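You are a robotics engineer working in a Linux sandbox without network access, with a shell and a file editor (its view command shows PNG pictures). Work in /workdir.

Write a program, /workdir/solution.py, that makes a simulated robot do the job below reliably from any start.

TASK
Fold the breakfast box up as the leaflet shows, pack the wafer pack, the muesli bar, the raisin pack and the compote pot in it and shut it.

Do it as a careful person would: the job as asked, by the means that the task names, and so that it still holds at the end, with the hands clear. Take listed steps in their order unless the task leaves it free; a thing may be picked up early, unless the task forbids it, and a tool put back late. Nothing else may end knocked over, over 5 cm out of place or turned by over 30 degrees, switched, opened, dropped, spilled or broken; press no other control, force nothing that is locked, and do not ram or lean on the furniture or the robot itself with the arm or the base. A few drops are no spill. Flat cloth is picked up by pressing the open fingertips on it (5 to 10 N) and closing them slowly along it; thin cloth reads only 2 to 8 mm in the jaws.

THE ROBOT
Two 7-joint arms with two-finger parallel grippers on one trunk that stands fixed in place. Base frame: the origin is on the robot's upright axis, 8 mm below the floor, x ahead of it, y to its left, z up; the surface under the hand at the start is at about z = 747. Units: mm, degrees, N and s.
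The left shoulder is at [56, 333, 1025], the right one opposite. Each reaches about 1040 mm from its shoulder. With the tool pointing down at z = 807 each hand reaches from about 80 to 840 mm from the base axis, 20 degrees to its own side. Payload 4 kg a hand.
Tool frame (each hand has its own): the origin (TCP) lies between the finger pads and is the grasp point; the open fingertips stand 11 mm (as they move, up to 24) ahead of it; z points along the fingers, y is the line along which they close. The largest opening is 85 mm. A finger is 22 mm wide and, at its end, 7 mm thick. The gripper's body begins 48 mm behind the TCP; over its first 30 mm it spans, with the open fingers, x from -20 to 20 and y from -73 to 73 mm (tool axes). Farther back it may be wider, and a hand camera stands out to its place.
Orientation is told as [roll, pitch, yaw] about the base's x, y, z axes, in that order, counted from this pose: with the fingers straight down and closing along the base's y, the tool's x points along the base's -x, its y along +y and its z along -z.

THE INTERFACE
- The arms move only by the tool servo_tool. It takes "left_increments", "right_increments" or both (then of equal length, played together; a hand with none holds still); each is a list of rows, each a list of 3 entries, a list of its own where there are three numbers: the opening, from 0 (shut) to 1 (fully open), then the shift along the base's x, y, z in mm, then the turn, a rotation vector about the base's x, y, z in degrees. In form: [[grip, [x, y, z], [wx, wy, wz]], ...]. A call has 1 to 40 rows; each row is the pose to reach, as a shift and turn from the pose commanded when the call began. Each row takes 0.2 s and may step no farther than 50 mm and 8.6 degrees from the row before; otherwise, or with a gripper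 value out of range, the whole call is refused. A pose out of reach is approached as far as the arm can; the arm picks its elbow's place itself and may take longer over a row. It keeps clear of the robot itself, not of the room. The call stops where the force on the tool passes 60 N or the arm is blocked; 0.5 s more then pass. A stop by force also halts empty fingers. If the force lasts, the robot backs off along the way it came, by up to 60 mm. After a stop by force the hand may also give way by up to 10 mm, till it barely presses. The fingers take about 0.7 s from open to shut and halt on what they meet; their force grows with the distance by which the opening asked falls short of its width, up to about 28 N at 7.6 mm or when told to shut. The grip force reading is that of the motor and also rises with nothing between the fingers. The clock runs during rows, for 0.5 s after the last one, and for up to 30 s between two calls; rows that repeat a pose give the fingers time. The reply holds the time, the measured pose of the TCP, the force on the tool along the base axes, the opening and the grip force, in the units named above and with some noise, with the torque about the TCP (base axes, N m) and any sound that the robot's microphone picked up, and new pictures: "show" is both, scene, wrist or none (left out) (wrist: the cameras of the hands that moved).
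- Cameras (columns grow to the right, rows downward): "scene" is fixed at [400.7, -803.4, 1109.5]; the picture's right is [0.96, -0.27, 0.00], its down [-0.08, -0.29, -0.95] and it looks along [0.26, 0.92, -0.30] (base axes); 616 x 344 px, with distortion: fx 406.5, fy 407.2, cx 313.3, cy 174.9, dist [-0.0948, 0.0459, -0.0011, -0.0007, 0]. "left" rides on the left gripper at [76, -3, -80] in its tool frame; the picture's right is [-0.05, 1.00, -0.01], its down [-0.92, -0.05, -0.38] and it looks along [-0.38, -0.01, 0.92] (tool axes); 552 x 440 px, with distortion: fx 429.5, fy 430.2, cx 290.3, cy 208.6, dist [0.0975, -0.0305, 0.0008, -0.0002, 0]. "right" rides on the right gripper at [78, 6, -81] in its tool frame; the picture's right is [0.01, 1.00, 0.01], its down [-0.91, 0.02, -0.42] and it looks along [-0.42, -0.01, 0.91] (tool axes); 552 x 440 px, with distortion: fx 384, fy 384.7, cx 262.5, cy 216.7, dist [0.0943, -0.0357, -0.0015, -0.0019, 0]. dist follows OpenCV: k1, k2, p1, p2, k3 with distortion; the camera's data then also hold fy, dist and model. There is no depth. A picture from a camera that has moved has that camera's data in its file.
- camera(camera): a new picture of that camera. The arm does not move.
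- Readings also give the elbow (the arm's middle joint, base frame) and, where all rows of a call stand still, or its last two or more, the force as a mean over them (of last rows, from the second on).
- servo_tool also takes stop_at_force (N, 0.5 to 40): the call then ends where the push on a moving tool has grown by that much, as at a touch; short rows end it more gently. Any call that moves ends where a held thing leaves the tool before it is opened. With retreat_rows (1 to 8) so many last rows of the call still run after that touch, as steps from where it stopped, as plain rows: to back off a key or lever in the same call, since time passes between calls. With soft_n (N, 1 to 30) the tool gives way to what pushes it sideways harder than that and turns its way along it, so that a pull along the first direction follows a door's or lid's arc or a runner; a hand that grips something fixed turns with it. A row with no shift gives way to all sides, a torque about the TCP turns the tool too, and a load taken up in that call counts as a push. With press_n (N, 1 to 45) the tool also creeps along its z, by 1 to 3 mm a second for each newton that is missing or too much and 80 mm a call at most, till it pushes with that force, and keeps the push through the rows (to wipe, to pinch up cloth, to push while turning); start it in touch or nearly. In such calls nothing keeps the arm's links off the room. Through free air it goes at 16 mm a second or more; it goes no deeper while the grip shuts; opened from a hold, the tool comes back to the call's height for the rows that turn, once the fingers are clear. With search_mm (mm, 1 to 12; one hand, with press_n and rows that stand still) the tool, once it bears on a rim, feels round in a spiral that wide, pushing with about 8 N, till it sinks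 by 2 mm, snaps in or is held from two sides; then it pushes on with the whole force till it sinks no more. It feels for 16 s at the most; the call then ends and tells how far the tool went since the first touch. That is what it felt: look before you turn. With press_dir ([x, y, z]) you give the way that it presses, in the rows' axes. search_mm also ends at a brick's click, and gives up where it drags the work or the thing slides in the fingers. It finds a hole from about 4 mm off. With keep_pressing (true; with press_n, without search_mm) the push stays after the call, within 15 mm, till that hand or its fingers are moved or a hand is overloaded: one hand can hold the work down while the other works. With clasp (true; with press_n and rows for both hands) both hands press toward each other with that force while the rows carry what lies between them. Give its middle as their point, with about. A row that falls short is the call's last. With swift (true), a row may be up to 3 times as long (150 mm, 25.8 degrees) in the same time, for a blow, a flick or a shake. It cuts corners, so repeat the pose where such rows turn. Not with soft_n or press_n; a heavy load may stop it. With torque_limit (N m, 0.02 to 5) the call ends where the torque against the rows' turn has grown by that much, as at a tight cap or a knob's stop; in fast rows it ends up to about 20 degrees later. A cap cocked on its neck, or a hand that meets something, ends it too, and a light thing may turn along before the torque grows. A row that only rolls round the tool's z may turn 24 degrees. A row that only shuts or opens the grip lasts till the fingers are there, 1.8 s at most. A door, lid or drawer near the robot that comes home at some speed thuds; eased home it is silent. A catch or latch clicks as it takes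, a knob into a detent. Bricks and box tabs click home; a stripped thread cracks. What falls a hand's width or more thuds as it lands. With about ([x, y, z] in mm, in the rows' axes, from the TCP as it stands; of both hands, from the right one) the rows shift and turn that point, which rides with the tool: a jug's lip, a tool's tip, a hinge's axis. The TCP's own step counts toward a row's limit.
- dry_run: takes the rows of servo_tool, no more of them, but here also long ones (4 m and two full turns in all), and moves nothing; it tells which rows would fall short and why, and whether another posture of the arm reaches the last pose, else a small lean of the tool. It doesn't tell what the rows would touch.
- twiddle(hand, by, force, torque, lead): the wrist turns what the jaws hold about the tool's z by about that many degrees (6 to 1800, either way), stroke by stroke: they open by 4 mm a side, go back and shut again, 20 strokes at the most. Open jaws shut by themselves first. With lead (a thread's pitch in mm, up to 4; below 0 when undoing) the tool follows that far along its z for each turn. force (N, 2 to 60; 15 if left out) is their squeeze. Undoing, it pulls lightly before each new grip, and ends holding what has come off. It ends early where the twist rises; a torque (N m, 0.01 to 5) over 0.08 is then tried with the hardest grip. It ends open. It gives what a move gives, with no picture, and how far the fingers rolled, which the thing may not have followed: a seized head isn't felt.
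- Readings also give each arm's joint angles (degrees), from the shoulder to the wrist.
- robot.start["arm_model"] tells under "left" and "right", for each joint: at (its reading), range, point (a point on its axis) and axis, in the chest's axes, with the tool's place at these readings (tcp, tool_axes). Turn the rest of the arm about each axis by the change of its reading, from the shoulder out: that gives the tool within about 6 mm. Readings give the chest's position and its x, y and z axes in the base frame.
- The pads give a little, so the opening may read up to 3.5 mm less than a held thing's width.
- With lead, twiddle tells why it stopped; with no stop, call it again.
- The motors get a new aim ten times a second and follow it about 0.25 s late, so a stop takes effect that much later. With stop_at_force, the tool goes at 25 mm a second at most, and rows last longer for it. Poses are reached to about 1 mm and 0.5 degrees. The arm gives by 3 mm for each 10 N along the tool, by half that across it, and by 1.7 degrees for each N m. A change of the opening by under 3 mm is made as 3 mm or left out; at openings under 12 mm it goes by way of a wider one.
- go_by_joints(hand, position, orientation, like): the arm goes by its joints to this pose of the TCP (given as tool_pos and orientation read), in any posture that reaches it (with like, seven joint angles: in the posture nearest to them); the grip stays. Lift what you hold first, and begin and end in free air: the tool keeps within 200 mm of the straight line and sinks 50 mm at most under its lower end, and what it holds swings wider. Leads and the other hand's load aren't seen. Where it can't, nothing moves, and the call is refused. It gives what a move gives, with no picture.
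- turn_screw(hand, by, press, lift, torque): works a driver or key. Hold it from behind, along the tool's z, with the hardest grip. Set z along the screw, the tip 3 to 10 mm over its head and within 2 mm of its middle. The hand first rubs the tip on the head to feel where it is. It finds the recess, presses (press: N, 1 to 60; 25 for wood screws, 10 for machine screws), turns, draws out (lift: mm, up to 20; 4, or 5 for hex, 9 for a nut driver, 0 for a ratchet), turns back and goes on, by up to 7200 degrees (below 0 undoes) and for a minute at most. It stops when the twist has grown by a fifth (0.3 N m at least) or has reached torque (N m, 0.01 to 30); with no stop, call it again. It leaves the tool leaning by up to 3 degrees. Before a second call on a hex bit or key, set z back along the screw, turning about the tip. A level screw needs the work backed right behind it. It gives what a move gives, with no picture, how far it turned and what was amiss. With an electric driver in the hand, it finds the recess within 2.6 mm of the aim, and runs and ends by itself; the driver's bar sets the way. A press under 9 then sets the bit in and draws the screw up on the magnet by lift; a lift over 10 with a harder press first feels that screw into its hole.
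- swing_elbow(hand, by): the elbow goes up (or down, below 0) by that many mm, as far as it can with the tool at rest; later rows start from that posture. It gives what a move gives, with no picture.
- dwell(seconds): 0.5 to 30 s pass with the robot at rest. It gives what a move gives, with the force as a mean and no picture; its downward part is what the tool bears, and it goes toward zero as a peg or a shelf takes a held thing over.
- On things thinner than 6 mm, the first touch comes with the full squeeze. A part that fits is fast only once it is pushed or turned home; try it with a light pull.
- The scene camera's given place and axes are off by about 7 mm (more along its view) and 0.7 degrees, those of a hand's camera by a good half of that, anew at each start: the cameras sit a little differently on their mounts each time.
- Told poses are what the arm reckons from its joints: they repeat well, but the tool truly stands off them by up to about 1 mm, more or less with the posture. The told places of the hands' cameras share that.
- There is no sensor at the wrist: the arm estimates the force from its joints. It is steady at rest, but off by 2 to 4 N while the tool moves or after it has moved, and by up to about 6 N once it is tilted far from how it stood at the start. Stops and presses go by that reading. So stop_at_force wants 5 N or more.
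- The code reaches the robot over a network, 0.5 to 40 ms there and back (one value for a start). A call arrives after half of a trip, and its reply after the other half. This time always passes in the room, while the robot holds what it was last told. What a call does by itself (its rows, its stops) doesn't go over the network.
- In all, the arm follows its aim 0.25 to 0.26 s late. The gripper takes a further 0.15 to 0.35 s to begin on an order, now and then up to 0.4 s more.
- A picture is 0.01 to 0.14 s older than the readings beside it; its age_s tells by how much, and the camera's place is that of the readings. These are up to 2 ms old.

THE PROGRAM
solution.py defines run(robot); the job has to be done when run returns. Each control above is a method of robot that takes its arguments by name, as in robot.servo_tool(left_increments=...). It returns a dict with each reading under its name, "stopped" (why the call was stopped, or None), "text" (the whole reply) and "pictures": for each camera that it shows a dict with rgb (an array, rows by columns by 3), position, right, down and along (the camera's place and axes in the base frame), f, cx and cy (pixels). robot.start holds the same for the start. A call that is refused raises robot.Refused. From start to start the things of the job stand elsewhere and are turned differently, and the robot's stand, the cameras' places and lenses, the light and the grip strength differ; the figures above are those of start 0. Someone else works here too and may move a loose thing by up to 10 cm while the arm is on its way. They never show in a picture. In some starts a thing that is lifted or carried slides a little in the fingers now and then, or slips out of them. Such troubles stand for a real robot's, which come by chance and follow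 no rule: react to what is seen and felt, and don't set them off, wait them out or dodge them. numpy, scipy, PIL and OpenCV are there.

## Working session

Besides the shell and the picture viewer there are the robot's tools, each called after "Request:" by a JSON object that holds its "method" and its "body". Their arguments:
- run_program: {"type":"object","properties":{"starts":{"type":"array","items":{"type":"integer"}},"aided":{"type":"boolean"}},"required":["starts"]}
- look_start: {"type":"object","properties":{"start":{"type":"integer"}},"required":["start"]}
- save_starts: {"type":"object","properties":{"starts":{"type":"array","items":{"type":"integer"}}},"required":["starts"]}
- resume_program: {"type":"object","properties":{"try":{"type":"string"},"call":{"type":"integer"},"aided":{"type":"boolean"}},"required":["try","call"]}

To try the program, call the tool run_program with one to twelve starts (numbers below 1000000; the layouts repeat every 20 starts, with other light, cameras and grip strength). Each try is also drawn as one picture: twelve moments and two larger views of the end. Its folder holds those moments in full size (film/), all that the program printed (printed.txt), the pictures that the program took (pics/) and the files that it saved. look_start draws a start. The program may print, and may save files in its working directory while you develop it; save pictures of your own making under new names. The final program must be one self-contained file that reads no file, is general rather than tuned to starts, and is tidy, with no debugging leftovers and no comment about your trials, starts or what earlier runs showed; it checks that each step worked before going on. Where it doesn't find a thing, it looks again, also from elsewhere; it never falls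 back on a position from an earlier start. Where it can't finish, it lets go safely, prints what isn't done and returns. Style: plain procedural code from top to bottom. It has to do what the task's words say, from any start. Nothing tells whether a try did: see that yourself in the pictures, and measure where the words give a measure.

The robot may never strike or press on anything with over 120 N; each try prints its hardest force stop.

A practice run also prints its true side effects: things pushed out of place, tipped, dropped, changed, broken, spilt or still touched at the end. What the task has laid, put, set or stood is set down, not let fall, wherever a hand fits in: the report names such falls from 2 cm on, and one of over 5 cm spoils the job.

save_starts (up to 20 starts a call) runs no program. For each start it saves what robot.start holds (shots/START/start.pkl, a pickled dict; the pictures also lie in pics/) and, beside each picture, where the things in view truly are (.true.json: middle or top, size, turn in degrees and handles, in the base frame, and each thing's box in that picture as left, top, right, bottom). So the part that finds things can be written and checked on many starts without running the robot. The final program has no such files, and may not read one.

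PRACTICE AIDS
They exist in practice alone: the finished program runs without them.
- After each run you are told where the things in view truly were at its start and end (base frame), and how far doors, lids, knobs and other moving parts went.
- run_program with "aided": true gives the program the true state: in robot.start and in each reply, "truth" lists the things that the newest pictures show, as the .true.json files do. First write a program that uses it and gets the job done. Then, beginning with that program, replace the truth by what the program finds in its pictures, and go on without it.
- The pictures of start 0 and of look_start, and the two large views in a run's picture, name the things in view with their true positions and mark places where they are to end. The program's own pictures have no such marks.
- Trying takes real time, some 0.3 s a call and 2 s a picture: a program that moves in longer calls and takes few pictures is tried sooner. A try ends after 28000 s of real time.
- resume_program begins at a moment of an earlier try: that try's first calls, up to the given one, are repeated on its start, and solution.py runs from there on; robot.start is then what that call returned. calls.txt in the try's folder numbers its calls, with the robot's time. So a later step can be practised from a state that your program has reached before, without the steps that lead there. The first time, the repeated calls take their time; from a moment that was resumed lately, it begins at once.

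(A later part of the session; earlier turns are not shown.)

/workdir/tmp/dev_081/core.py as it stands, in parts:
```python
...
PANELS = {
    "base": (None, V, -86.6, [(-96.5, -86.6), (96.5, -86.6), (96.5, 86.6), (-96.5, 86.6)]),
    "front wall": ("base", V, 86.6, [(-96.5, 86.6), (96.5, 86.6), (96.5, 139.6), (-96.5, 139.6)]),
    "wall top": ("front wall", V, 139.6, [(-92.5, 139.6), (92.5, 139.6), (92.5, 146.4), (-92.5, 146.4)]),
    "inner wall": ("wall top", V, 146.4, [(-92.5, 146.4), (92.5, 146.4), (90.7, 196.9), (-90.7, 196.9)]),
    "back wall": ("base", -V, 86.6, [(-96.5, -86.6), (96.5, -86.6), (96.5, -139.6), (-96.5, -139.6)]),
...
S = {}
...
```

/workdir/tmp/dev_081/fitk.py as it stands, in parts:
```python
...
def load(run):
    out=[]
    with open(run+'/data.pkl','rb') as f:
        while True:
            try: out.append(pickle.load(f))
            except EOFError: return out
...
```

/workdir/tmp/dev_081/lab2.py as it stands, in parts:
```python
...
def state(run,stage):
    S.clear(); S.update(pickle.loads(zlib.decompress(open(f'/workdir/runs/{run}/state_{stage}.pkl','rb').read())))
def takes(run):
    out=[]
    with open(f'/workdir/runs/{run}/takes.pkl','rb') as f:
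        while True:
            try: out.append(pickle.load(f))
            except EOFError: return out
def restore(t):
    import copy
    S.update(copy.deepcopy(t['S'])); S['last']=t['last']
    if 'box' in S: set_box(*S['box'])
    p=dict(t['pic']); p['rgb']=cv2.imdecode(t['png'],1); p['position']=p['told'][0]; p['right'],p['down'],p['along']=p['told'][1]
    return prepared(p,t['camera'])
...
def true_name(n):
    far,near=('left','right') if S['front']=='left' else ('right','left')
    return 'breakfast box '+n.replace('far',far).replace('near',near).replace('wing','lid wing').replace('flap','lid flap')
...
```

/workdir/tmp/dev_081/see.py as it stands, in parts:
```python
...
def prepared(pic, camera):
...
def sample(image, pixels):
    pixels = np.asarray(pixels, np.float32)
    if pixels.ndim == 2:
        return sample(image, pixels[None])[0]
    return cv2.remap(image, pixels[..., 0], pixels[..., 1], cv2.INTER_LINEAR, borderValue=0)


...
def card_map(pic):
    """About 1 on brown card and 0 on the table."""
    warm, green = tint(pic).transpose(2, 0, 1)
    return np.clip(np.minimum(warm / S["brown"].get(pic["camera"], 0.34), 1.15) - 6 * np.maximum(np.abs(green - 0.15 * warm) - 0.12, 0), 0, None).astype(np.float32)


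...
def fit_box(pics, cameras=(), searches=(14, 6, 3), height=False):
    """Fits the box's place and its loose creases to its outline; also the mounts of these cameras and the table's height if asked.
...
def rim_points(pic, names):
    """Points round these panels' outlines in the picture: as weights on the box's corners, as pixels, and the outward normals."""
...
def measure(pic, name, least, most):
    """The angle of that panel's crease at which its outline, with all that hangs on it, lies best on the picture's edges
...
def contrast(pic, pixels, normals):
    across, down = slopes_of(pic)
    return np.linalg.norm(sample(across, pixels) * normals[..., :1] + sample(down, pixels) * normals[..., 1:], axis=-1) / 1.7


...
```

View /workdir/tmp/a.png

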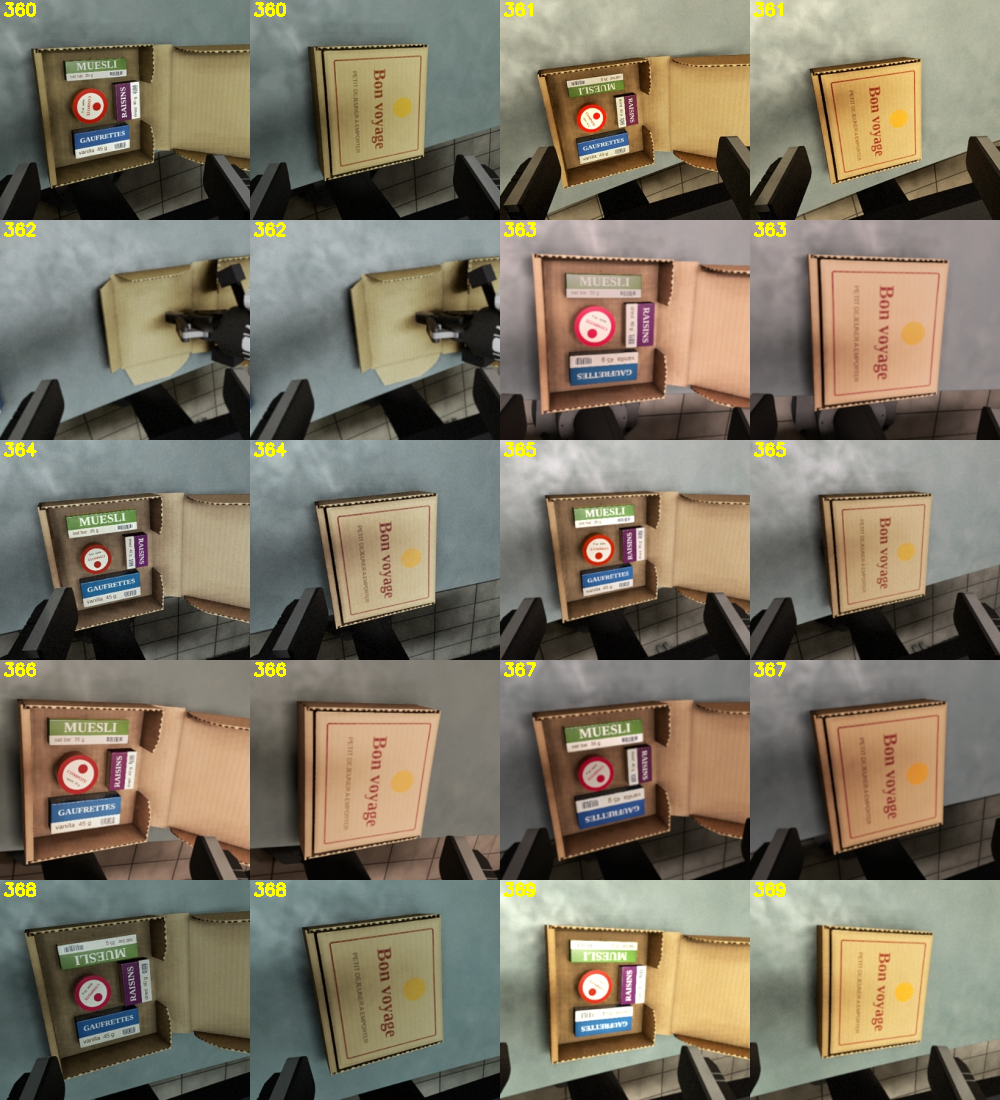

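```bash
cd /workdir && ls runs/090_start362/pics/*.png | sort -t/ -k4 -n | tail -8; python3 - <<'E'
import cv2,numpy as np,glob,os
P=sorted(glob.glob('runs/090_start362/pics/*.png'),key=lambda s:int(os.path.basename(s).split('_')[0]))[-4:]
T=[cv2.resize(cv2.imread(p)[80:330,220:500],None,fx=2,fy=2,interpolation=cv2.INTER_CUBIC) for p in P]
cv2.imwrite('tmp/a.png',np.vstack([np.hstack(T[:2]),np.hstack(T[2:])]))
E
cat dev/t_meas.py; cat dev/off.py; ./F card_map learn_card_tint tint prepared outline_matches
```

```text
runs/090_start362/pics/348_left.png
runs/090_start362/pics/362_right.png
runs/090_start362/pics/370_left.png
runs/090_start362/pics/380_left.png
runs/090_start362/pics/392_left.png
runs/090_start362/pics/399_left.png
runs/090_start362/pics/407_left.png
runs/090_start362/pics/414_left.png
import sys; sys.path.insert(0,'/workdir/dev')
from lab2 import *
import re
RANGE={'side':(0,125),'ear':(-30,120),'wall':(0,70),'flap':(0,125),'wing':(0,125)}
for run in sys.argv[1:]:
    state(run,'survey'); want={int(m[0]):m[1] for m in re.findall(r'^a \S+ c(\d+) ([a-z ]+) ',open(f'runs/{run}/log.txt').read(),re.M)}
    s=run+':'
    for t in takes(run):
        if 'look_at_box' not in t['where'] or not any(t['S']['angles'].values()): continue
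        p=restore(t); b=t['truth']['breakfast box']; name=want.get(t['call'])
        if np.linalg.norm(in_box(b['centre'])[:2])>12: continue
        t0=time.time()
        if name: a0=measure(p,name,*RANGE[name.split()[-1]])
        q=fit_box([p]); e=in_box(b['centre'])
        s+=f"\n {t['call']} q{q:.2f} {e[0]:.1f} {e[1]:.1f} {(b['yaw']-S['box'][2])%360-180:.1f}" if name or q<.75 or abs(e[:2]).max()>1.8 else ' .'
        if name: s+=f" {name} {a0:.0f}/{S['angles'][name]:.0f}/{measure(p,name,*RANGE[name.split()[-1]]):.0f} true {t['truth'][true_name(name)]['now']}"
    print(s)
import json,glob,pickle,sys,numpy as np,cv2
sys.path.insert(0,'/workdir/dev')
def loadpic(p):
    d=json.load(open(p[:-4]+'.json')); d={k:(np.array(v,float) if isinstance(v,list) else v) for k,v in d.items()}
    d['rgb']=cv2.imread(p)[:,:,::-1].copy(); return d
def truth(i):
    T={}
    for c in ('scene','left','right'):
        for t in json.load(open(f'/workdir/shots/{i%20}/pics/000_{c}.true.json'))['things']: T[t['name']]=t
    return T
def lastrun(): return sorted(glob.glob('/workdir/runs/*'),key=lambda s:(int(s.split('/')[-1].split('_')[0])))[-1]
def sheet(ims,out,cols=3,w=600):
    ims=[cv2.resize(i,(w,int(w*i.shape[0]/i.shape[1])),interpolation=cv2.INTER_CUBIC if w>i.shape[1] else cv2.INTER_AREA) for i in ims]
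    rows=[]
    for k in range(0,len(ims),cols):
        r=ims[k:k+cols]; h=max(i.shape[0] for i in r)
        r=[np.pad(i,((0,h-i.shape[0]),(0,0),(0,0))) for i in r]+[np.zeros((h,w,3),np.uint8)]*(cols-len(r))
        rows.append(np.hstack(r))
    cv2.imwrite(out,np.vstack(rows))
def survey_data(i):
    d=sorted(glob.glob(f'/workdir/runs/03[78]_start{i}/**/survey.pkl',recursive=True))[-1]
    return pickle.load(open(d,'rb'))
def card_map(pic):
    """About 1 on brown card and 0 on the table."""
    warm, green = tint(pic).transpose(2, 0, 1)
    return np.clip(np.minimum(warm / S["brown"].get(pic["camera"], 0.34), 1.15) - 6 * np.maximum(np.abs(green - 0.15 * warm) - 0.12, 0), 0, None).astype(np.float32)

def learn_card_tint(pics):
    for camera in HANDS:
        warm = []
        for pic in (corrected(p) for p in pics if p["camera"] == camera):
            card = draw_solids(pic["light"].shape, [project(pic, world(c)) for c in folded({}).values()])
            warm.append(tint(pic)[..., 0][card * pic["open"] > 0.9])
        S["brown"][camera] = np.median(np.concatenate(warm))

def tint(pic):
    return pic["tint"] - S["grey"][pic["camera"]].astype(np.float32)

def prepared(pic, camera):
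    axes = np.array([pic["right"], pic["down"], pic["along"]], float)
    pic = {**pic, "camera": camera, "told": (np.array(pic["position"], float), axes)}
    rgb = cv2.GaussianBlur(pic["rgb"].astype(np.float32), (0, 0), 0.7) + 12
    r, g, b = np.log(rgb).transpose(2, 0, 1)
    pic["tint"], pic["light"] = np.dstack([r - b, g - (r + b) / 2]), np.log(rgb.mean(2))
    rows, cols = r.shape
    grid = np.dstack(np.meshgrid(np.arange(1.5, cols, 4), np.arange(1.5, rows, 4)))
    balls = robot_balls(camera)
    to_ball = balls[:, :3] - pic["told"][0]
    far = np.linalg.norm(to_ball, axis=1)
    hit = rays(pic, grid.reshape(-1, 2)) @ to_ball.T > np.sqrt(np.maximum(far ** 2 - balls[:, 3] ** 2, 1))
    pic["open"] = cv2.resize((~hit.any(1)).reshape(grid.shape[:2]).astype(np.float32), (cols, rows))
    pic["open"][[0, 1, -2, -1]] = pic["open"][:, [0, 1, -2, -1]] = 0
    return corrected(pic)

def outline_matches(pic, search):
    """Points of the box's outline, each with the pixel nearby where the card really ends and the normal; and how many are in view."""
    mask = draw_solids(pic["light"].shape, [project(pic, world(c)) for c in folded(S["angles"]).values()])
    weights, pixels, normals = rim_points(pic, PANELS)
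    steps = np.arange(-search - 3, search + 3.1, 0.5)
    lines = pixels[:, None] + steps[:, None] * normals[:, None]
    beyond = pixels[:, None] + np.array([2, 3, 5, 8])[:, None] * normals[:, None]
    seen = (sample(mask, beyond).max(1) < 0.5) & (sample(pic["open"], lines).min(1) > 0.9)
    mean = cv2.blur(sample(card_map(pic), lines), (5, 1))
    inner, outer = mean[:, 3:-9], mean[:, 9:-3]
    drop = inner - outer
    k = np.clip((drop * (1 - 0.3 * (steps[6:-6] / search) ** 2)).argmax(1), 1, drop.shape[1] - 2)
    i = np.arange(len(k))
    a, b, c = drop[i, k - 1], drop[i, k], drop[i, k + 1]
    offset = steps[k + 6] + 0.5 * np.clip((c - a) / (2 * np.maximum(2 * b - a - c, 1e-3)), -1, 1)
    good = seen & (b > 0.3) & (outer[i, k] < 0.5)
    return weights[good], (pixels + offset[:, None] * normals)[good], normals[good], (good | seen & over_table(pic, pixels)).sum()
```

View /workdir/tmp/a.png

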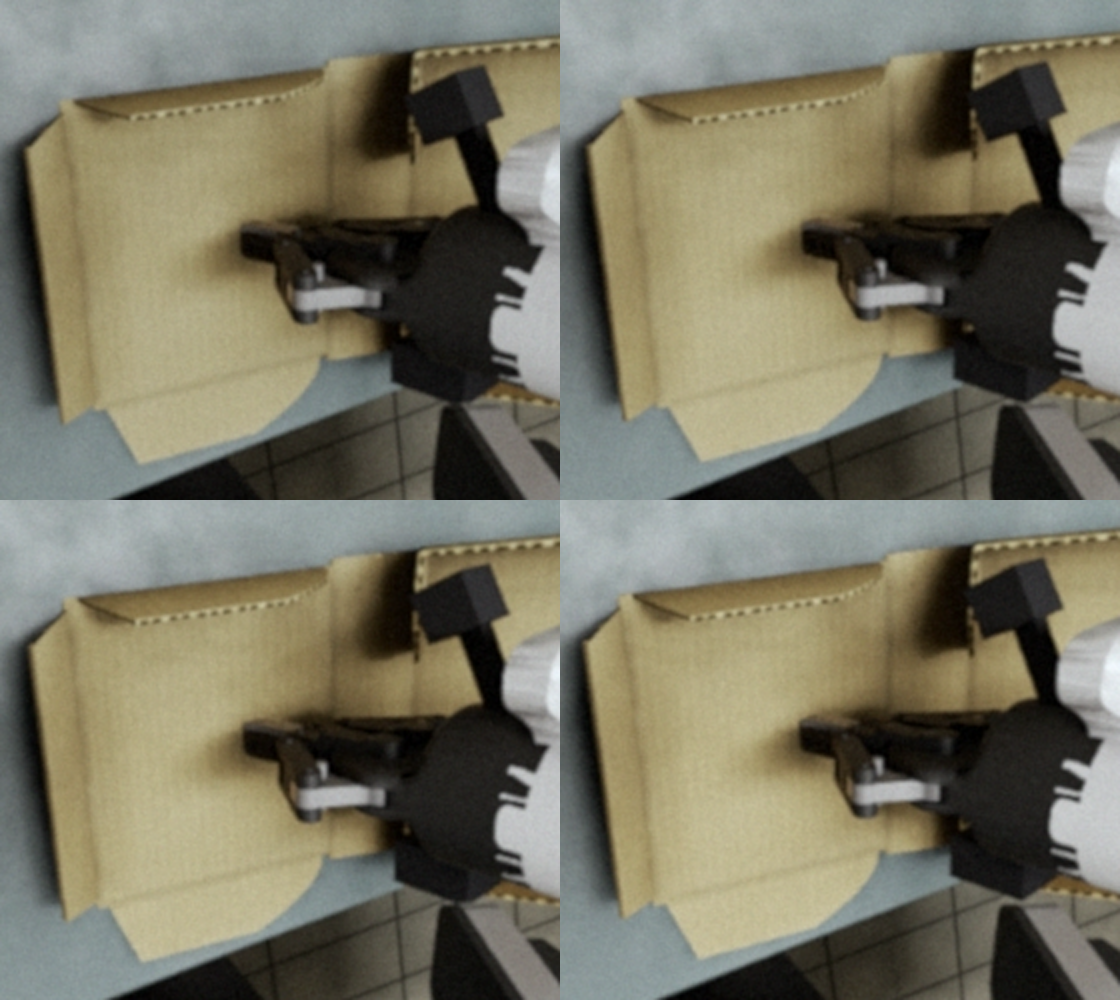

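```bash
cd /workdir && ./M -u fold_wings_and_flap; cat dev/lab2.py; nproc
```

```text
import sys,time,zlib,types; sys.path.insert(0,'/workdir/dev')
from off import *
for f in ('core','see','j1','j2'): exec(compile(open(f'/workdir/dev/{f}.py').read(),f'/workdir/dev/{f}.py','exec'))
def state(run,stage):
    S.clear(); S.update(pickle.loads(zlib.decompress(open(f'/workdir/runs/{run}/state_{stage}.pkl','rb').read())))
def takes(run):
    out=[]
    with open(f'/workdir/runs/{run}/takes.pkl','rb') as f:
        while True:
            try: out.append(pickle.load(f))
            except EOFError: return out
def restore(t):
    import copy
    S.update(copy.deepcopy(t['S'])); S['last']=t['last']
    if 'box' in S: set_box(*S['box'])
    p=dict(t['pic']); p['rgb']=cv2.imdecode(t['png'],1); p['position']=p['told'][0]; p['right'],p['down'],p['along']=p['told'][1]
    return prepared(p,t['camera'])
def draw_box(p,k=2,col=(0,0,255),im=None,only=None):
    im=cv2.resize(p['rgb'][:,:,::-1],None,fx=k,fy=k,interpolation=cv2.INTER_CUBIC) if im is None else im
    for n,c in folded(S['angles']).items():
        if only is None or n in only: cv2.polylines(im,[np.round(((project(p,world(c[len(c)//2:]))+.5)*k-.5)*16).clip(-1e5,1e5).astype(np.int32)],True,col,1,cv2.LINE_AA,4)
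    return im
def true_name(n):
    far,near=('left','right') if S['front']=='left' else ('right','left')
    return 'breakfast box '+n.replace('far',far).replace('near',near).replace('wing','lid wing').replace('flap','lid flap')
def map_image():
    im=np.dstack([S['top']*150+S['inside']*40]*3).astype(np.uint8)
    if 'busy' in S: im[S['busy'],2]+=60
    for c in folded({}).values(): cv2.polylines(im,[to_map(world(c)).astype(np.int32)],True,(0,90,160),1)
    for n,p in S['food'].items(): cv2.fillConvexPoly(im,cv2.convexHull(to_map(food_corners(n,p)).astype(np.int32)),(255,0,0))
    for h in HANDS: cv2.circle(im,tuple(map(int,to_map(shoulder(h)))),330,(0,160,0),1)
    return im[::-1,::-1].copy()
def show(pairs,cols=2,w=640,fit=True):
    ims=[]
    for run,call in pairs:
        state(run,'survey'); t=[t for t in takes(run) if t['call']==call][0]; p=restore(t)
        if fit: print(run,call,round(fit_box([p]),2),{k:round(v) for k,v in S['angles'].items()})
        im=draw_box(p); m=outline_matches(p,3)
        for q in m[1]: cv2.circle(im,tuple(map(int,q*2+.5)),2,(0,255,0),-1)
        im[cv2.resize(p['open'],None,fx=2,fy=2)<.5]//=2; ims.append(im)
    sheet(ims,'/workdir/tmp/a.png',cols,w)
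2
```

Request:
{"method": "run_program", "body": {"starts": [362], "aided": true}}

```text
start 362: the program ran to its end; ended at 698 s after 375 calls; force stops 0; side effects: bb box lid is still touched; picture: runs/091_start362/film.png
truly, at the start (base frame, mm): breakfast box middle [620.0, -56.0, 733.0], turned 1.0 degrees; wafer pack middle [460.0, 357.0, 743.0], turned 81.0 degrees; breakfast box inside top [620.0, -55.0, 735.0], turned 1.0 degrees; muesli bar middle [647.0, 379.0, 742.0], turned -144.0 degrees; raisin pack middle [463.0, -277.0, 741.0], turned 13.0 degrees; compote pot middle [804.0, -280.0, 743.0], turned -136.0 degrees; breakfast box left lid wing middle [502.0, 165.0, 733.0], turned to 0.0 degrees (shut 90.0, open 0.0); breakfast box left front ear middle [500.0, -172.0, 733.0], turned to -0.0 degrees (shut 90.0, open 0.0); breakfast box lid flap middle [613.0, 268.0, 733.0], turned to 0.0 degrees (shut 90.0, open 0.0); breakfast box lid middle [615.0, 165.0, 733.0], turned to 0.0 degrees (shut 90.0, open 0.0); breakfast box inner wall middle [624.0, -229.0, 733.0], turned to -0.0 degrees (shut 90.0, open 0.0); breakfast box wall top middle [624.0, -200.0, 733.0], turned to -0.0 degrees (shut 90.0, open 0.0); breakfast box front wall middle [623.0, -170.0, 733.0], turned to -0.0 degrees (shut 90.0, open 0.0); breakfast box left back ear middle [495.0, 53.0, 733.0], turned to 0.0 degrees (shut 90.0, open 0.0); breakfast box left side middle [497.0, -59.0, 733.0], turned to 0.0 degrees (shut 90.0, open 0.0); breakfast box back wall middle [618.0, 57.0, 733.0], turned to -0.0 degrees (shut 90.0, open 0.0)
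truly, at the end (base frame, mm): breakfast box middle [509.0, -71.0, 799.0], turned 0.0 degrees; wafer pack middle [457.0, 447.0, 743.0], turned 0.0 degrees; muesli bar middle [703.0, 393.0, 742.0], turned -180.0 degrees; raisin pack middle [496.0, -486.0, 741.0], turned 0.0 degrees; compote pot middle [804.0, -280.0, 743.0], turned -136.0 degrees; breakfast box lid middle [508.0, 128.0, 733.0], turned to 8.7 degrees (shut 90.0, open 0.0); breakfast box back wall middle [509.0, 20.0, 737.0], turned to 33.0 degrees (shut 90.0, open 0.0); breakfast box right lid wing middle [595.0, 132.0, 753.0], turned to 103.6 degrees (shut 90.0, open 0.0); breakfast box left back ear middle [441.0, 9.0, 764.0], turned to 89.6 degrees (shut 90.0, open 0.0); breakfast box right back ear middle [576.0, 10.0, 764.0], turned to 90.0 degrees (shut 90.0, open 0.0); breakfast box left lid wing middle [395.0, 131.0, 734.0], turned to 0.2 degrees (shut 90.0, open 0.0); breakfast box lid flap middle [508.0, 223.0, 751.0], turned to 52.3 degrees (shut 90.0, open 0.0); breakfast box left side middle [412.0, -53.0, 819.0], turned to 89.3 degrees (shut 90.0, open 0.0); breakfast box right side middle [606.0, -53.0, 819.0], turned to 89.0 degrees (shut 90.0, open 0.0); breakfast box wall top middle [509.0, -97.0, 895.0], turned to 85.7 degrees (shut 90.0, open 0.0); breakfast box inner wall middle [509.0, -112.0, 873.0], turned to 93.5 degrees (shut 90.0, open 0.0)
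truly, parts that move: breakfast box left lid wing turns from 90 (shut) to 0 (open) degrees: 0 at the start, 0 to 0.2 on the way, 0.2 at the end; breakfast box left front ear turns from 90 (shut) to 0 (open) degrees: -0 at the start, -45.3 to 147.1 on the way, 89.6 at the end; breakfast box lid flap turns from 90 (shut) to 0 (open) degrees: 0 at the start, 0 to 101.9 on the way, 52.3 at the end; breakfast box lid turns from 90 (shut) to 0 (open) degrees: 0 at the start, -1 to 36.4 on the way, 8.7 at the end; breakfast box inner wall turns from 90 (shut) to 0 (open) degrees: -0 at the start, -0 to 109.1 on the way, 93.5 at the end; breakfast box wall top turns from 90 (shut) to 0 (open) degrees: -0 at the start, -0.1 to 107.3 on the way, 85.7 at the end; breakfast box front wall turns from 90 (shut) to 0 (open) degrees: -0 at the start, -0 to 91.3 on the way, 89.5 at the end; breakfast box left back ear turns from 90 (shut) to 0 (open) degrees: 0 at the start, -45.3 to 159.2 on the way, 89.6 at the end
```

```bash
cd /workdir && cp tmp/final_090.py solution.py; ./R 091; grep "^a " runs/091_start362/log.txt
```

```text
091_start362 raise_lid c324 t=591  picks3 finds0 minq0.84 A 83,81,89,89,83,80,43,41,48,83,83,82,83 shutq
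    XX fold_wings_and_flap RuntimeError("the far wing of the box wouldn't stay up")
a crease:21<fold_sides_and_ears:2 c208 far side 83 true 83.7
a crease:21<fold_sides_and_ears:5 c227 near side 81 true 86.2
a fold_ear:19<fold_sides_and_ears:8 c241 far back ear 89 true 91.0
a fold_ear:19<fold_sides_and_ears:9 c247 near back ear 89 true 90.6
a fold_ear:19<fold_sides_and_ears:12 c262 near front ear 83 true 83.5
a fold_ear:19<fold_sides_and_ears:13 c268 far front ear 80 true 81.8
a raise_front_wall:12<fold_front_wall:2 c281 front wall 43 true 0.0
a lid_is_up:3<raise_lid:6 c323 back wall 41 true 0.2
a crease:21<fold_wings_and_flap:3 c343 flap 48 true 52.3
a crease:21<fold_wings_and_flap:5 c354 far wing 83 true 99.1
a crease:21<fold_wings_and_flap:5 c361 far wing 83 true 102.8
a crease:21<fold_wings_and_flap:5 c368 far wing 82 true 103.5
a crease:21<fold_wings_and_flap:5 c375 far wing 83 true 103.6
```

```bash
cd /workdir && cat > dev/e6.py <<'E'
# collect raw edge/flute samples per angle for each crease measurement, with extra blur
import sys; sys.path.insert(0,'/workdir/dev')
from lab2 import *
import re,os
RANGE={'side':(0,102),'ear':(-30,110),'wall':(0,70),'flap':(0,64),'wing':(0,110)}
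out=[]
for run in sys.argv[2:]:
    run=os.path.basename(run); state(run,'survey')
    want={int(m[0]):(m[1],float(m[2]),m[3]) for m in re.findall(r'^a \S+ c(\d+) ([a-z ]+) (-?\d+) true (\S+)',open(f'runs/{run}/log.txt').read(),re.M)}
    TT=takes(run)
    for t in TT:
        if t['call'] not in want: continue
        name,got,true=want[t['call']]; true=float(true) if true!='None' and true_name(name) in t['new'] else None
        p=restore(t); rng=RANGE[name.split()[-1]]
        measure(p,name,*rng); fit_box([p],searches=(14,6))
        names=[name]
        for other,(parent,*_) in PANELS.items(): names+=[other]*(parent in names)
        ps=[p]+[prepared({**{k:v for k,v in p.items() if k!='slopes'},'position':p['told'][0],'right':p['told'][1][0],'down':p['told'][1][1],'along':p['told'][1][2],'rgb':cv2.GaussianBlur(p['rgb'],(0,0),s)},t['camera']) for s in (0.7,1.2)]
        cards=[card_map(q) for q in ps]; R=[[] for _ in ps]
        A=np.arange(*rng,1.0)
        for a in A:
            S['angles'][name]=a; _,px,nm=rim_points(p,names)
            for q,card,r in zip(ps,cards,R):
                edge=np.max([contrast(q,px+k*nm,nm) for k in (-1.5,-0.5,0.5)],0)
                fl=contrast(q,px-2*nm,nm[:,::-1]*[1,-1])
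                r.append(np.c_[edge,fl,sample(card,px-2.5*nm),sample(q['open'],px),px,nm].astype(np.float16))
        out.append(dict(run=run,call=t['call'],name=name,true=true,got=got,A=A,R=R))
pickle.dump(out,open(sys.argv[1],'wb'))
E
(python3 dev/e6.py tmp/m1.pkl runs/072* runs/091* runs/089* & python3 dev/e6.py tmp/m2.pkl runs/073* runs/086_start2* runs/083* & wait) 2>&1 | tail
cat > dev/e7.py <<'E'
import pickle,numpy as np,collections
D=pickle.load(open('/workdir/tmp/m1.pkl','rb'))+pickle.load(open('/workdir/tmp/m2.pkl','rb'))
def ev(f,label,show=False):
    res=collections.defaultdict(list)
    for d in D:
        true=d['true'] if d['true'] is not None else d['got']
        for b,R in enumerate(d['R']):
            sc=np.array([f(r.astype(float)) for r in R]); near=abs(d['A']-true)<=7; far=abs(d['A']-true)>11
            res[d['name'].replace('front ear','ear').replace('back ear','ear'),b].append(((sc[near].max()-sc[far].max())/abs(sc.max()),d['A'][sc.argmax()]-true,d['run']))
    print(label)
    for n in sorted({k[0] for k in res}):
        print(f'  {n:11}',' | '.join(f"min {min(x[0] for x in res[n,b]):5.2f} med {np.median([x[0] for x in res[n,b]]):.2f} bad {sum(abs(x[1])>7 for x in res[n,b]):2d} err {np.median([x[1] for x in res[n,b]]):4.1f}" for b in range(3)),len(res[n,0]))
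old=lambda r:((( np.minimum(r[:,0]/.08,1)+np.minimum(r[:,1]/.04,1))*(r[:,2]>.4)-.5)*r[:,3]).sum()
if __name__=='__main__':
    ev(old,'now')
    d=[d for d in D if d['run'].startswith('091') and d['name']=='far wing'][0]
    for a,r in list(zip(d['A'],d['R'][0]))[70::3]:
        r=r.astype(float); print(a,round(old(r),1),len(r),np.minimum(r[:,0]/.08,1).sum().round(1),np.minimum(r[:,1]/.04,1).sum().round(1),(r[:,2]>.4).sum())
E
python3 dev/e7.py
```

```text
now
  back wall   min  0.01 med 0.41 bad  3 err  0.0 | min  0.01 med 0.42 bad  3 err  0.0 | min  0.03 med 0.46 bad  3 err  0.0 87
  far ear     min  0.26 med 0.40 bad  0 err -1.0 | min  0.27 med 0.39 bad  0 err -1.0 | min  0.22 med 0.39 bad  0 err -1.2 62
  far side    min  0.26 med 0.58 bad  0 err  0.3 | min  0.27 med 0.58 bad  0 err  0.3 | min  0.29 med 0.58 bad  0 err  0.5 31
  far wing    min -0.14 med 0.29 bad  4 err -0.5 | min -0.19 med 0.26 bad  5 err -0.5 | min -0.27 med 0.19 bad  7 err -1.8 34
  flap        min  0.56 med 1.21 bad  0 err -1.8 | min  0.57 med 1.27 bad  0 err -1.8 | min  0.65 med 1.36 bad  0 err -1.8 31
  front wall  min -0.23 med 0.26 bad  7 err  0.0 | min -0.30 med 0.18 bad 10 err  0.0 | min -0.40 med 0.04 bad 14 err  1.0 31
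  near ear    min  0.17 med 0.32 bad  0 err  1.0 | min  0.10 med 0.31 bad  0 err  0.5 | min  0.04 med 0.28 bad  0 err -0.5 62
  near side   min  0.24 med 0.51 bad  0 err -0.2 | min  0.26 med 0.50 bad  0 err  0.1 | min  0.23 med 0.50 bad  0 err  0.1 31
  near wing   min  0.41 med 0.48 bad  0 err  0.2 | min  0.40 med 0.47 bad  0 err  0.9 | min  0.35 med 0.43 bad  0 err  1.1 30
70.0 7.2 67 37.9 16.0 33
73.0 7.0 67 39.2 16.5 33
76.0 11.1 67 42.5 17.8 36
79.0 17.7 67 48.0 17.9 41
82.0 47.7 67 64.8 18.6 65
85.0 43.6 65 58.4 17.9 65
88.0 31.3 67 49.7 15.9 67
91.0 38.3 67 57.4 15.8 67
94.0 43.5 67 63.5 15.1 67
97.0 47.0 67 57.5 24.7 67
100.0 45.5 67 51.9 29.6 67
103.0 32.9 67 48.1 21.3 67
106.0 24.6 67 43.0 17.5 67
109.0 24.1 67 42.3 17.0 67
```

```bash
cd /workdir && md5sum solution.py tmp/final_090.py && wc -l solution.py && ./F measure crease look_at_box && cat dev/e7.py
```

```text
af940f6b05b68bec1d0b191d123b4c47  solution.py
af940f6b05b68bec1d0b191d123b4c47  tmp/final_090.py
1630 solution.py
def measure(pic, name, least, most):
    """The angle of that panel's crease at which its outline, with all that hangs on it, lies best on the picture's edges
    and on the dashes that the flutes make along a cut."""
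    names, card, scores = [name], card_map(pic), {}
    for other, (parent, *_) in PANELS.items():
        names += [other] * (parent in names)
    for angle in np.arange(least, most, 1.0):
        S["angles"][name] = angle
        _, pixels, normals = rim_points(pic, names)
        edge = np.max([contrast(pic, pixels + k * normals, normals) for k in (-1.5, -0.5, 0.5)], 0)
        flutes = contrast(pic, pixels - 2 * normals, normals[:, ::-1] * [1, -1])
        fits = (np.minimum(edge / 0.08, 1) + np.minimum(flutes / 0.04, 1)) * (sample(card, pixels - 2.5 * normals) > 0.4) - 0.5
        scores[angle] = (fits * sample(pic["open"], pixels)).sum()
    S["angles"][name] = max(scores, key=scores.get)
    return S["angles"][name]

def crease(end, name, middle, along, x, wanted, seconds):
    """Raises a panel and bends it on so far that it springs back to about the wanted angle."""
    hand, (_, out, place, outline) = S[ENDS[end]], PANELS[name]
    radius = (np.array(outline) @ out[:2]).max() - place
    hinge, top, rest = out * place + middle, wanted / 0.72 + 31, 0.0

    def at(angle, force, r=radius - 10):
        turn = rot(np.cross(out, W), angle)
        point = hinge - 34 * along + 1.5 * W + turn @ (r * out - 1.5 * W)
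        return forced(hand, corner_at(point, -out, 0.17 * along - W, x), force * turn @ W)

    for attempt in range(4):
        keep_hold()
        if rest < 8:
            mind_table_edge(hinge + radius * out + 21 * along, 8 + 4 * attempt)
        raise_edge(hand, hinge, out, along, radius, x, 15, 3, rest)
        move({hand: [at(a, 6) for a in np.linspace(60, top, 6)]}, step=12)
        wait(seconds)
        clear = at(0.4 * top, 0, radius + 5)
        move({hand: [at(a, 0) for a in np.linspace(top - 20, 0.5 * top, 4)] + [clear, raised(clear, 50)]}, step=20)
        S["angles"].update({ear: -13 for ear, (parent, *_) in PANELS.items() if parent == name})
        rest = angle_of(name, 0, wanted + 14, end, hinge[1] + 45 * end)
        if rest > wanted - 8:
            return
        top += min(wanted - rest, 8) * (rest > wanted / 2)
    raise RuntimeError(f"the {name} of the box wouldn't stay up")

def look_at_box(end, v, *crease):
    """The hand of that end looks at the box about v, and the box frame is set anew. Gives the picture.
    crease: a panel that was just bent, with the least and the most angle that it may stand at."""
    hand = S[ENDS[end]]

    def fits():
        for searches in ((14, 6), (6, 3)):
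            if crease:
                measure(pic, *crease)
            elif "base" in S["angles"]:
                measure(pic, "base", 0, angles["base"] + 8)
            share = fit_box([pic], searches=searches)
        return share > 0.6 - 0.05 * attempt

    if "far side" in S["angles"] and "far side" not in S["locked"]:
        S["angles"]["far side"] = min(S["angles"]["far side"], 76)  # seen edge-on, its sag would pass for a shift of the box
    for attempt in range(5):
        z = lean(end * (20, 8)[attempt % 2]) + 0.15 * U
        travel(hand, looking(hand, world([0, v, 20]), 400 + 25 * attempt, tips_at([0, 0, 0], z)[1]), 130)
        pic, box, angles = take(hand), S["box"], dict(S["angles"])
        if fits():
            return pic
        set_box(*box)
        S["angles"] = dict(angles)
        search_box([pic], box[2] + np.arange(-45, 46, 3))
        if np.linalg.norm(S["box"][:2] - box[:2]) > 200 or not fits():
            set_box(*box)
            S["angles"] = angles
    raise RuntimeError("the box was lost from sight")

import pickle,numpy as np,collections
D=pickle.load(open('/workdir/tmp/m1.pkl','rb'))+pickle.load(open('/workdir/tmp/m2.pkl','rb'))
def ev(f,label,show=False):
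    res=collections.defaultdict(list)
    for d in D:
        true=d['true'] if d['true'] is not None else d['got']
        for b,R in enumerate(d['R']):
            sc=np.array([f(r.astype(float)) for r in R]); near=abs(d['A']-true)<=7; far=abs(d['A']-true)>11
            res[d['name'].replace('front ear','ear').replace('back ear','ear'),b].append(((sc[near].max()-sc[far].max())/abs(sc.max()),d['A'][sc.argmax()]-true,d['run']))
    print(label)
    for n in sorted({k[0] for k in res}):
        print(f'  {n:11}',' | '.join(f"min {min(x[0] for x in res[n,b]):5.2f} med {np.median([x[0] for x in res[n,b]]):.2f} bad {sum(abs(x[1])>7 for x in res[n,b]):2d} err {np.median([x[1] for x in res[n,b]]):4.1f}" for b in range(3)),len(res[n,0]))
old=lambda r:((( np.minimum(r[:,0]/.08,1)+np.minimum(r[:,1]/.04,1))*(r[:,2]>.4)-.5)*r[:,3]).sum()
if __name__=='__main__':
    ev(old,'now')
    d=[d for d in D if d['run'].startswith('091') and d['name']=='far wing'][0]
    for a,r in list(zip(d['A'],d['R'][0]))[70::3]:
        r=r.astype(float); print(a,round(old(r),1),len(r),np.minimum(r[:,0]/.08,1).sum().round(1),np.minimum(r[:,1]/.04,1).sum().round(1),(r[:,2]>.4).sum())
```

```bash
cd /workdir && cat > dev/e8.py <<'E'
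import sys; sys.path.insert(0,'/workdir/dev')
from e7 import *
ev(old,'old')
def mk(es,fs,fw,off):
    return lambda r:((( np.minimum(r[:,0]/es,1)+fw*np.minimum(r[:,1]/fs,1))*(r[:,2]>.4)-off)*r[:,3]).sum()
for a in [(.08,.04,2,.5),(.08,.04,2,.75),(.05,.04,1,.5),(.04,.03,1,.5),(.05,.03,1.5,.6),(.04,.04,2,.75),(.03,.03,1,.5)]:
    ev(mk(*a),str(a))
E
time python3 dev/e8.py; ./F angle_of; grep -n "crease(" solution.py
```

```text
old
  back wall   min  0.01 med 0.41 bad  3 err  0.0 | min  0.01 med 0.42 bad  3 err  0.0 | min  0.03 med 0.46 bad  3 err  0.0 87
  far ear     min  0.26 med 0.40 bad  0 err -1.0 | min  0.27 med 0.39 bad  0 err -1.0 | min  0.22 med 0.39 bad  0 err -1.2 62
  far side    min  0.26 med 0.58 bad  0 err  0.3 | min  0.27 med 0.58 bad  0 err  0.3 | min  0.29 med 0.58 bad  0 err  0.5 31
  far wing    min -0.14 med 0.29 bad  4 err -0.5 | min -0.19 med 0.26 bad  5 err -0.5 | min -0.27 med 0.19 bad  7 err -1.8 34
  flap        min  0.56 med 1.21 bad  0 err -1.8 | min  0.57 med 1.27 bad  0 err -1.8 | min  0.65 med 1.36 bad  0 err -1.8 31
  front wall  min -0.23 med 0.26 bad  7 err  0.0 | min -0.30 med 0.18 bad 10 err  0.0 | min -0.40 med 0.04 bad 14 err  1.0 31
  near ear    min  0.17 med 0.32 bad  0 err  1.0 | min  0.10 med 0.31 bad  0 err  0.5 | min  0.04 med 0.28 bad  0 err -0.5 62
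  near side   min  0.24 med 0.51 bad  0 err -0.2 | min  0.26 med 0.50 bad  0 err  0.1 | min  0.23 med 0.50 bad  0 err  0.1 31
  near wing   min  0.41 med 0.48 bad  0 err  0.2 | min  0.40 med 0.47 bad  0 err  0.9 | min  0.35 med 0.43 bad  0 err  1.1 30
(0.08, 0.04, 2, 0.5)
  back wall   min -0.04 med 0.29 bad  5 err  0.0 | min -0.07 med 0.29 bad  5 err  0.0 | min -0.12 med 0.30 bad  6 err  0.0 87
  far ear     min  0.21 med 0.33 bad  0 err -0.6 | min  0.22 med 0.32 bad  0 err -0.6 | min  0.20 med 0.31 bad  0 err -0.5 62
  far side    min  0.30 med 0.53 bad  0 err  0.3 | min  0.31 med 0.53 bad  0 err  0.4 | min  0.34 med 0.53 bad  0 err  0.4 31
  far wing    min  0.01 med 0.34 bad  0 err  0.0 | min -0.05 med 0.33 bad  3 err -0.1 | min -0.16 med 0.27 bad  4 err  0.2 34
  flap        min  0.48 med 0.94 bad  0 err -1.9 | min  0.48 med 0.96 bad  0 err -1.9 | min  0.53 med 0.99 bad  0 err -2.1 31
  front wall  min -0.27 med 0.02 bad 14 err  0.9 | min -0.30 med -0.04 bad 20 err 24.0 | min -0.38 med -0.15 bad 22 err 25.0 31
  near ear    min  0.11 med 0.26 bad  0 err  1.6 | min  0.02 med 0.23 bad  0 err  1.6 | min -0.07 med 0.20 bad  1 err  1.1 62
  near side   min  0.18 med 0.42 bad  0 err -0.2 | min  0.17 med 0.41 bad  0 err  0.1 | min  0.11 med 0.37 bad  0 err  0.1 31
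  near wing   min  0.38 med 0.48 bad  0 err  0.1 | min  0.38 med 0.48 bad  0 err  0.5 | min  0.35 med 0.44 bad  0 err  0.7 30
(0.08, 0.04, 2, 0.75)
  back wall   min  0.02 med 0.44 bad  4 err  0.0 | min -0.34 med 0.47 bad  4 err  0.0 | min -0.70 med 0.51 bad  6 err  0.0 87
  far ear     min  0.25 med 0.39 bad  0 err -0.6 | min  0.26 med 0.38 bad  0 err -0.6 | min  0.24 med 0.38 bad  0 err -0.5 62
  far side    min  0.35 med 0.60 bad  0 err  0.4 | min  0.37 med 0.60 bad  0 err  0.4 | min  0.40 med 0.60 bad  0 err  0.4 31
  far wing    min  0.03 med 0.41 bad  0 err  0.0 | min -0.04 med 0.42 bad  2 err -0.1 | min -0.20 med 0.35 bad  4 err  0.2 34
  flap        min  0.71 med 1.40 bad  0 err -1.9 | min  0.74 med 1.53 bad  0 err -1.9 | min  0.85 med 1.69 bad  0 err -2.1 31
  front wall  min -0.48 med 0.04 bad 14 err  0.9 | min -0.64 med -0.08 bad 18 err 24.0 | min -1.25 med -0.33 bad 22 err 25.0 31
  near ear    min  0.14 med 0.31 bad  0 err  1.6 | min  0.08 med 0.29 bad  0 err  1.6 | min -0.04 med 0.24 bad  1 err  1.1 62
  near side   min  0.26 med 0.53 bad  0 err -0.2 | min  0.26 med 0.52 bad  0 err  0.3 | min  0.21 med 0.49 bad  0 err  0.1 31
  near wing   min  0.45 med 0.57 bad  0 err  0.1 | min  0.45 med 0.57 bad  0 err  0.5 | min  0.44 med 0.54 bad  0 err  0.7 30
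(0.05, 0.04, 1, 0.5)
  back wall   min  0.02 med 0.32 bad  3 err  0.0 | min  0.01 med 0.33 bad  3 err  0.0 | min -0.01 med 0.34 bad  3 err  0.0 87
  far ear     min  0.18 med 0.28 bad  0 err -0.7 | min  0.16 med 0.28 bad  0 err -0.6 | min  0.14 med 0.28 bad  0 err -0.5 62
  far side    min  0.21 med 0.54 bad  0 err  0.3 | min  0.22 med 0.54 bad  0 err  0.1 | min  0.22 med 0.54 bad  0 err  0.3 31
  far wing    min -0.03 med 0.21 bad  2 err -0.1 | min -0.08 med 0.19 bad  3 err -0.4 | min -0.12 med 0.15 bad  4 err -1.3 34
  flap        min  0.49 med 1.03 bad  0 err -2.0 | min  0.51 med 1.08 bad  0 err -1.9 | min  0.56 med 1.15 bad  0 err -1.8 31
  front wall  min -0.26 med 0.20 bad 11 err  0.0 | min -0.29 med 0.10 bad 13 err  0.0 | min -0.36 med -0.10 bad 21 err 25.0 31
  near ear    min  0.04 med 0.21 bad  0 err  1.6 | min -0.01 med 0.20 bad  1 err  1.1 | min -0.06 med 0.17 bad  4 err  0.3 62
  near side   min  0.20 med 0.47 bad  0 err -0.4 | min  0.21 med 0.47 bad  0 err -0.3 | min  0.18 med 0.47 bad  0 err -0.3 31
  near wing   min  0.30 med 0.40 bad  0 err -0.4 | min  0.31 med 0.39 bad  0 err  0.2 | min  0.26 med 0.36 bad  0 err  0.5 30
(0.04, 0.03, 1, 0.5)
  back wall   min -0.01 med 0.25 bad  4 err  0.0 | min  0.01 med 0.27 bad  3 err  0.0 | min  0.01 med 0.28 bad  3 err  0.0 87
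  far ear     min  0.09 med 0.20 bad  0 err -0.9 | min  0.10 med 0.20 bad  0 err -1.0 | min  0.08 med 0.20 bad  0 err -1.0 62
  far side    min  0.17 med 0.50 bad  0 err  0.3 | min  0.19 med 0.51 bad  0 err -0.4 | min  0.20 med 0.51 bad  0 err -0.4 31
  far wing    min  0.03 med 0.19 bad  0 err -0.1 | min -0.00 med 0.18 bad  1 err -0.1 | min -0.06 med 0.16 bad  3 err -1.2 34
  flap        min  0.44 med 0.91 bad  0 err -1.9 | min  0.45 med 0.95 bad  0 err -2.0 | min  0.42 med 1.01 bad  0 err -1.8 31
  front wall  min -0.25 med 0.18 bad  8 err  0.0 | min -0.27 med 0.10 bad 13 err  0.0 | min -0.31 med -0.10 bad 21 err 25.0 31
  near ear    min -0.07 med 0.12 bad  7 err  1.6 | min -0.09 med 0.10 bad  8 err  1.1 | min -0.13 med 0.08 bad 14 err -0.4 62
  near side   min  0.14 med 0.40 bad  0 err -0.6 | min  0.14 med 0.40 bad  0 err -0.4 | min  0.10 med 0.42 bad  0 err -0.2 31
  near wing   min  0.24 med 0.32 bad  0 err -0.5 | min  0.25 med 0.32 bad  0 err -0.5 | min  0.20 med 0.30 bad  0 err  0.5 30
(0.05, 0.03, 1.5, 0.6)
  back wall   min  0.03 med 0.29 bad  3 err  0.0 | min  0.02 med 0.30 bad  3 err  0.0 | min -0.02 med 0.30 bad  4 err  0.0 87
  far ear     min  0.11 med 0.23 bad  0 err -0.9 | min  0.12 med 0.24 bad  0 err -1.0 | min  0.09 med 0.23 bad  0 err -1.0 62
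  far side    min  0.21 med 0.52 bad  0 err  0.3 | min  0.23 med 0.53 bad  0 err  0.1 | min  0.25 med 0.53 bad  0 err  0.3 31
  far wing    min  0.05 med 0.25 bad  0 err  0.0 | min  0.00 med 0.24 bad  0 err -0.1 | min -0.10 med 0.21 bad  3 err -0.4 34
  flap        min  0.50 med 1.00 bad  0 err -1.9 | min  0.51 med 1.06 bad  0 err -1.9 | min  0.56 med 1.12 bad  0 err -1.7 31
  front wall  min -0.33 med 0.06 bad 14 err  0.0 | min -0.36 med -0.02 bad 17 err 24.9 | min -0.43 med -0.21 bad 24 err 25.0 31
  near ear    min -0.01 med 0.16 bad  4 err  1.8 | min -0.05 med 0.14 bad  7 err  1.8 | min -0.10 med 0.10 bad 14 err -0.3 62
  near side   min  0.15 med 0.43 bad  0 err -0.4 | min  0.15 med 0.42 bad  0 err -0.3 | min  0.12 med 0.39 bad  0 err -0.2 31
  near wing   min  0.31 med 0.41 bad  0 err -0.5 | min  0.33 med 0.42 bad  0 err -0.4 | min  0.29 med 0.38 bad  0 err  0.5 30
(0.04, 0.04, 2, 0.75)
  back wall   min  0.02 med 0.30 bad  4 err  0.0 | min -0.00 med 0.32 bad  4 err  0.0 | min -0.04 med 0.33 bad  7 err  1.0 87
  far ear     min  0.15 med 0.27 bad  0 err  0.0 | min  0.15 med 0.28 bad  0 err -0.3 | min  0.14 med 0.26 bad  0 err  0.0 62
  far side    min  0.31 med 0.56 bad  0 err  0.4 | min  0.33 med 0.57 bad  0 err  0.4 | min  0.35 med 0.57 bad  0 err  0.4 31
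  far wing    min  0.14 med 0.35 bad  0 err  0.3 | min  0.07 med 0.35 bad  0 err  0.2 | min -0.04 med 0.30 bad  2 err  0.1 34
  flap        min  0.59 med 1.12 bad  0 err -2.0 | min  0.61 med 1.19 bad  0 err -2.0 | min  0.59 med 1.27 bad  0 err -2.1 31
  front wall  min -0.40 med 0.08 bad 14 err  0.0 | min -0.43 med -0.03 bad 17 err 24.0 | min -0.54 med -0.26 bad 25 err 25.0 31
  near ear    min  0.02 med 0.20 bad  0 err  2.3 | min -0.04 med 0.18 bad  3 err  2.0 | min -0.11 med 0.13 bad 11 err  1.5 62
  near side   min  0.19 med 0.48 bad  0 err -0.3 | min  0.18 med 0.47 bad  0 err -0.2 | min  0.08 med 0.46 bad  0 err -0.2 31
  near wing   min  0.36 med 0.46 bad  0 err -0.4 | min  0.37 med 0.47 bad  0 err  0.2 | min  0.32 med 0.43 bad  0 err  0.5 30
(0.03, 0.03, 1, 0.5)
  back wall   min -0.02 med 0.20 bad  4 err  0.0 | min  0.00 med 0.21 bad  3 err  0.0 | min -0.01 med 0.23 bad  3 err  0.0 87
  far ear     min  0.04 med 0.16 bad  0 err -0.8 | min  0.06 med 0.16 bad  0 err -0.9 | min  0.04 med 0.15 bad  0 err -0.7 62
  far side    min  0.17 med 0.47 bad  0 err  0.1 | min  0.19 med 0.48 bad  0 err -0.4 | min  0.21 med 0.49 bad  0 err -0.4 31
  far wing    min  0.04 med 0.19 bad  0 err  0.1 | min  0.03 med 0.19 bad  0 err -0.1 | min -0.01 med 0.17 bad  2 err -0.3 34
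  flap        min  0.40 med 0.83 bad  0 err -2.0 | min  0.41 med 0.87 bad  0 err -2.1 | min  0.32 med 0.91 bad  0 err -1.9 31
  front wall  min -0.21 med 0.19 bad  4 err  0.0 | min -0.23 med 0.15 bad  9 err  0.0 | min -0.27 med -0.03 bad 16 err 23.0 31
  near ear    min -0.11 med 0.08 bad 10 err  2.0 | min -0.14 med 0.07 bad 12 err  1.8 | min -0.18 med 0.04 bad 23 err -0.5 62
  near side   min  0.13 med 0.35 bad  0 err -0.4 | min  0.12 med 0.36 bad  0 err -0.4 | min  0.07 med 0.36 bad  0 err -0.2 31
  near wing   min  0.20 med 0.26 bad  0 err -0.5 | min  0.21 med 0.26 bad  0 err -0.5 | min  0.16 med 0.24 bad  0 err  0.5 30
def angle_of(name, least, most, end, v):
    look_at_box(end, v, name, least, most)
    return S["angles"][name]

1199:def crease(end, name, middle, along, x, wanted, seconds):
1254:    crease(1, "far side", 6 * V, -V, U, 88, 4)
1257:    crease(-1, "near side", -6 * V, V, U, 88, 4)
1427:    crease(-1, "flap", 0 * U, U, -V, 50, 0.5)
1429:        crease(-1, side + " wing", -236 * V, V, U, 96, 4)
real	0m10.410s
user	0m10.329s
sys	0m0.180s
```

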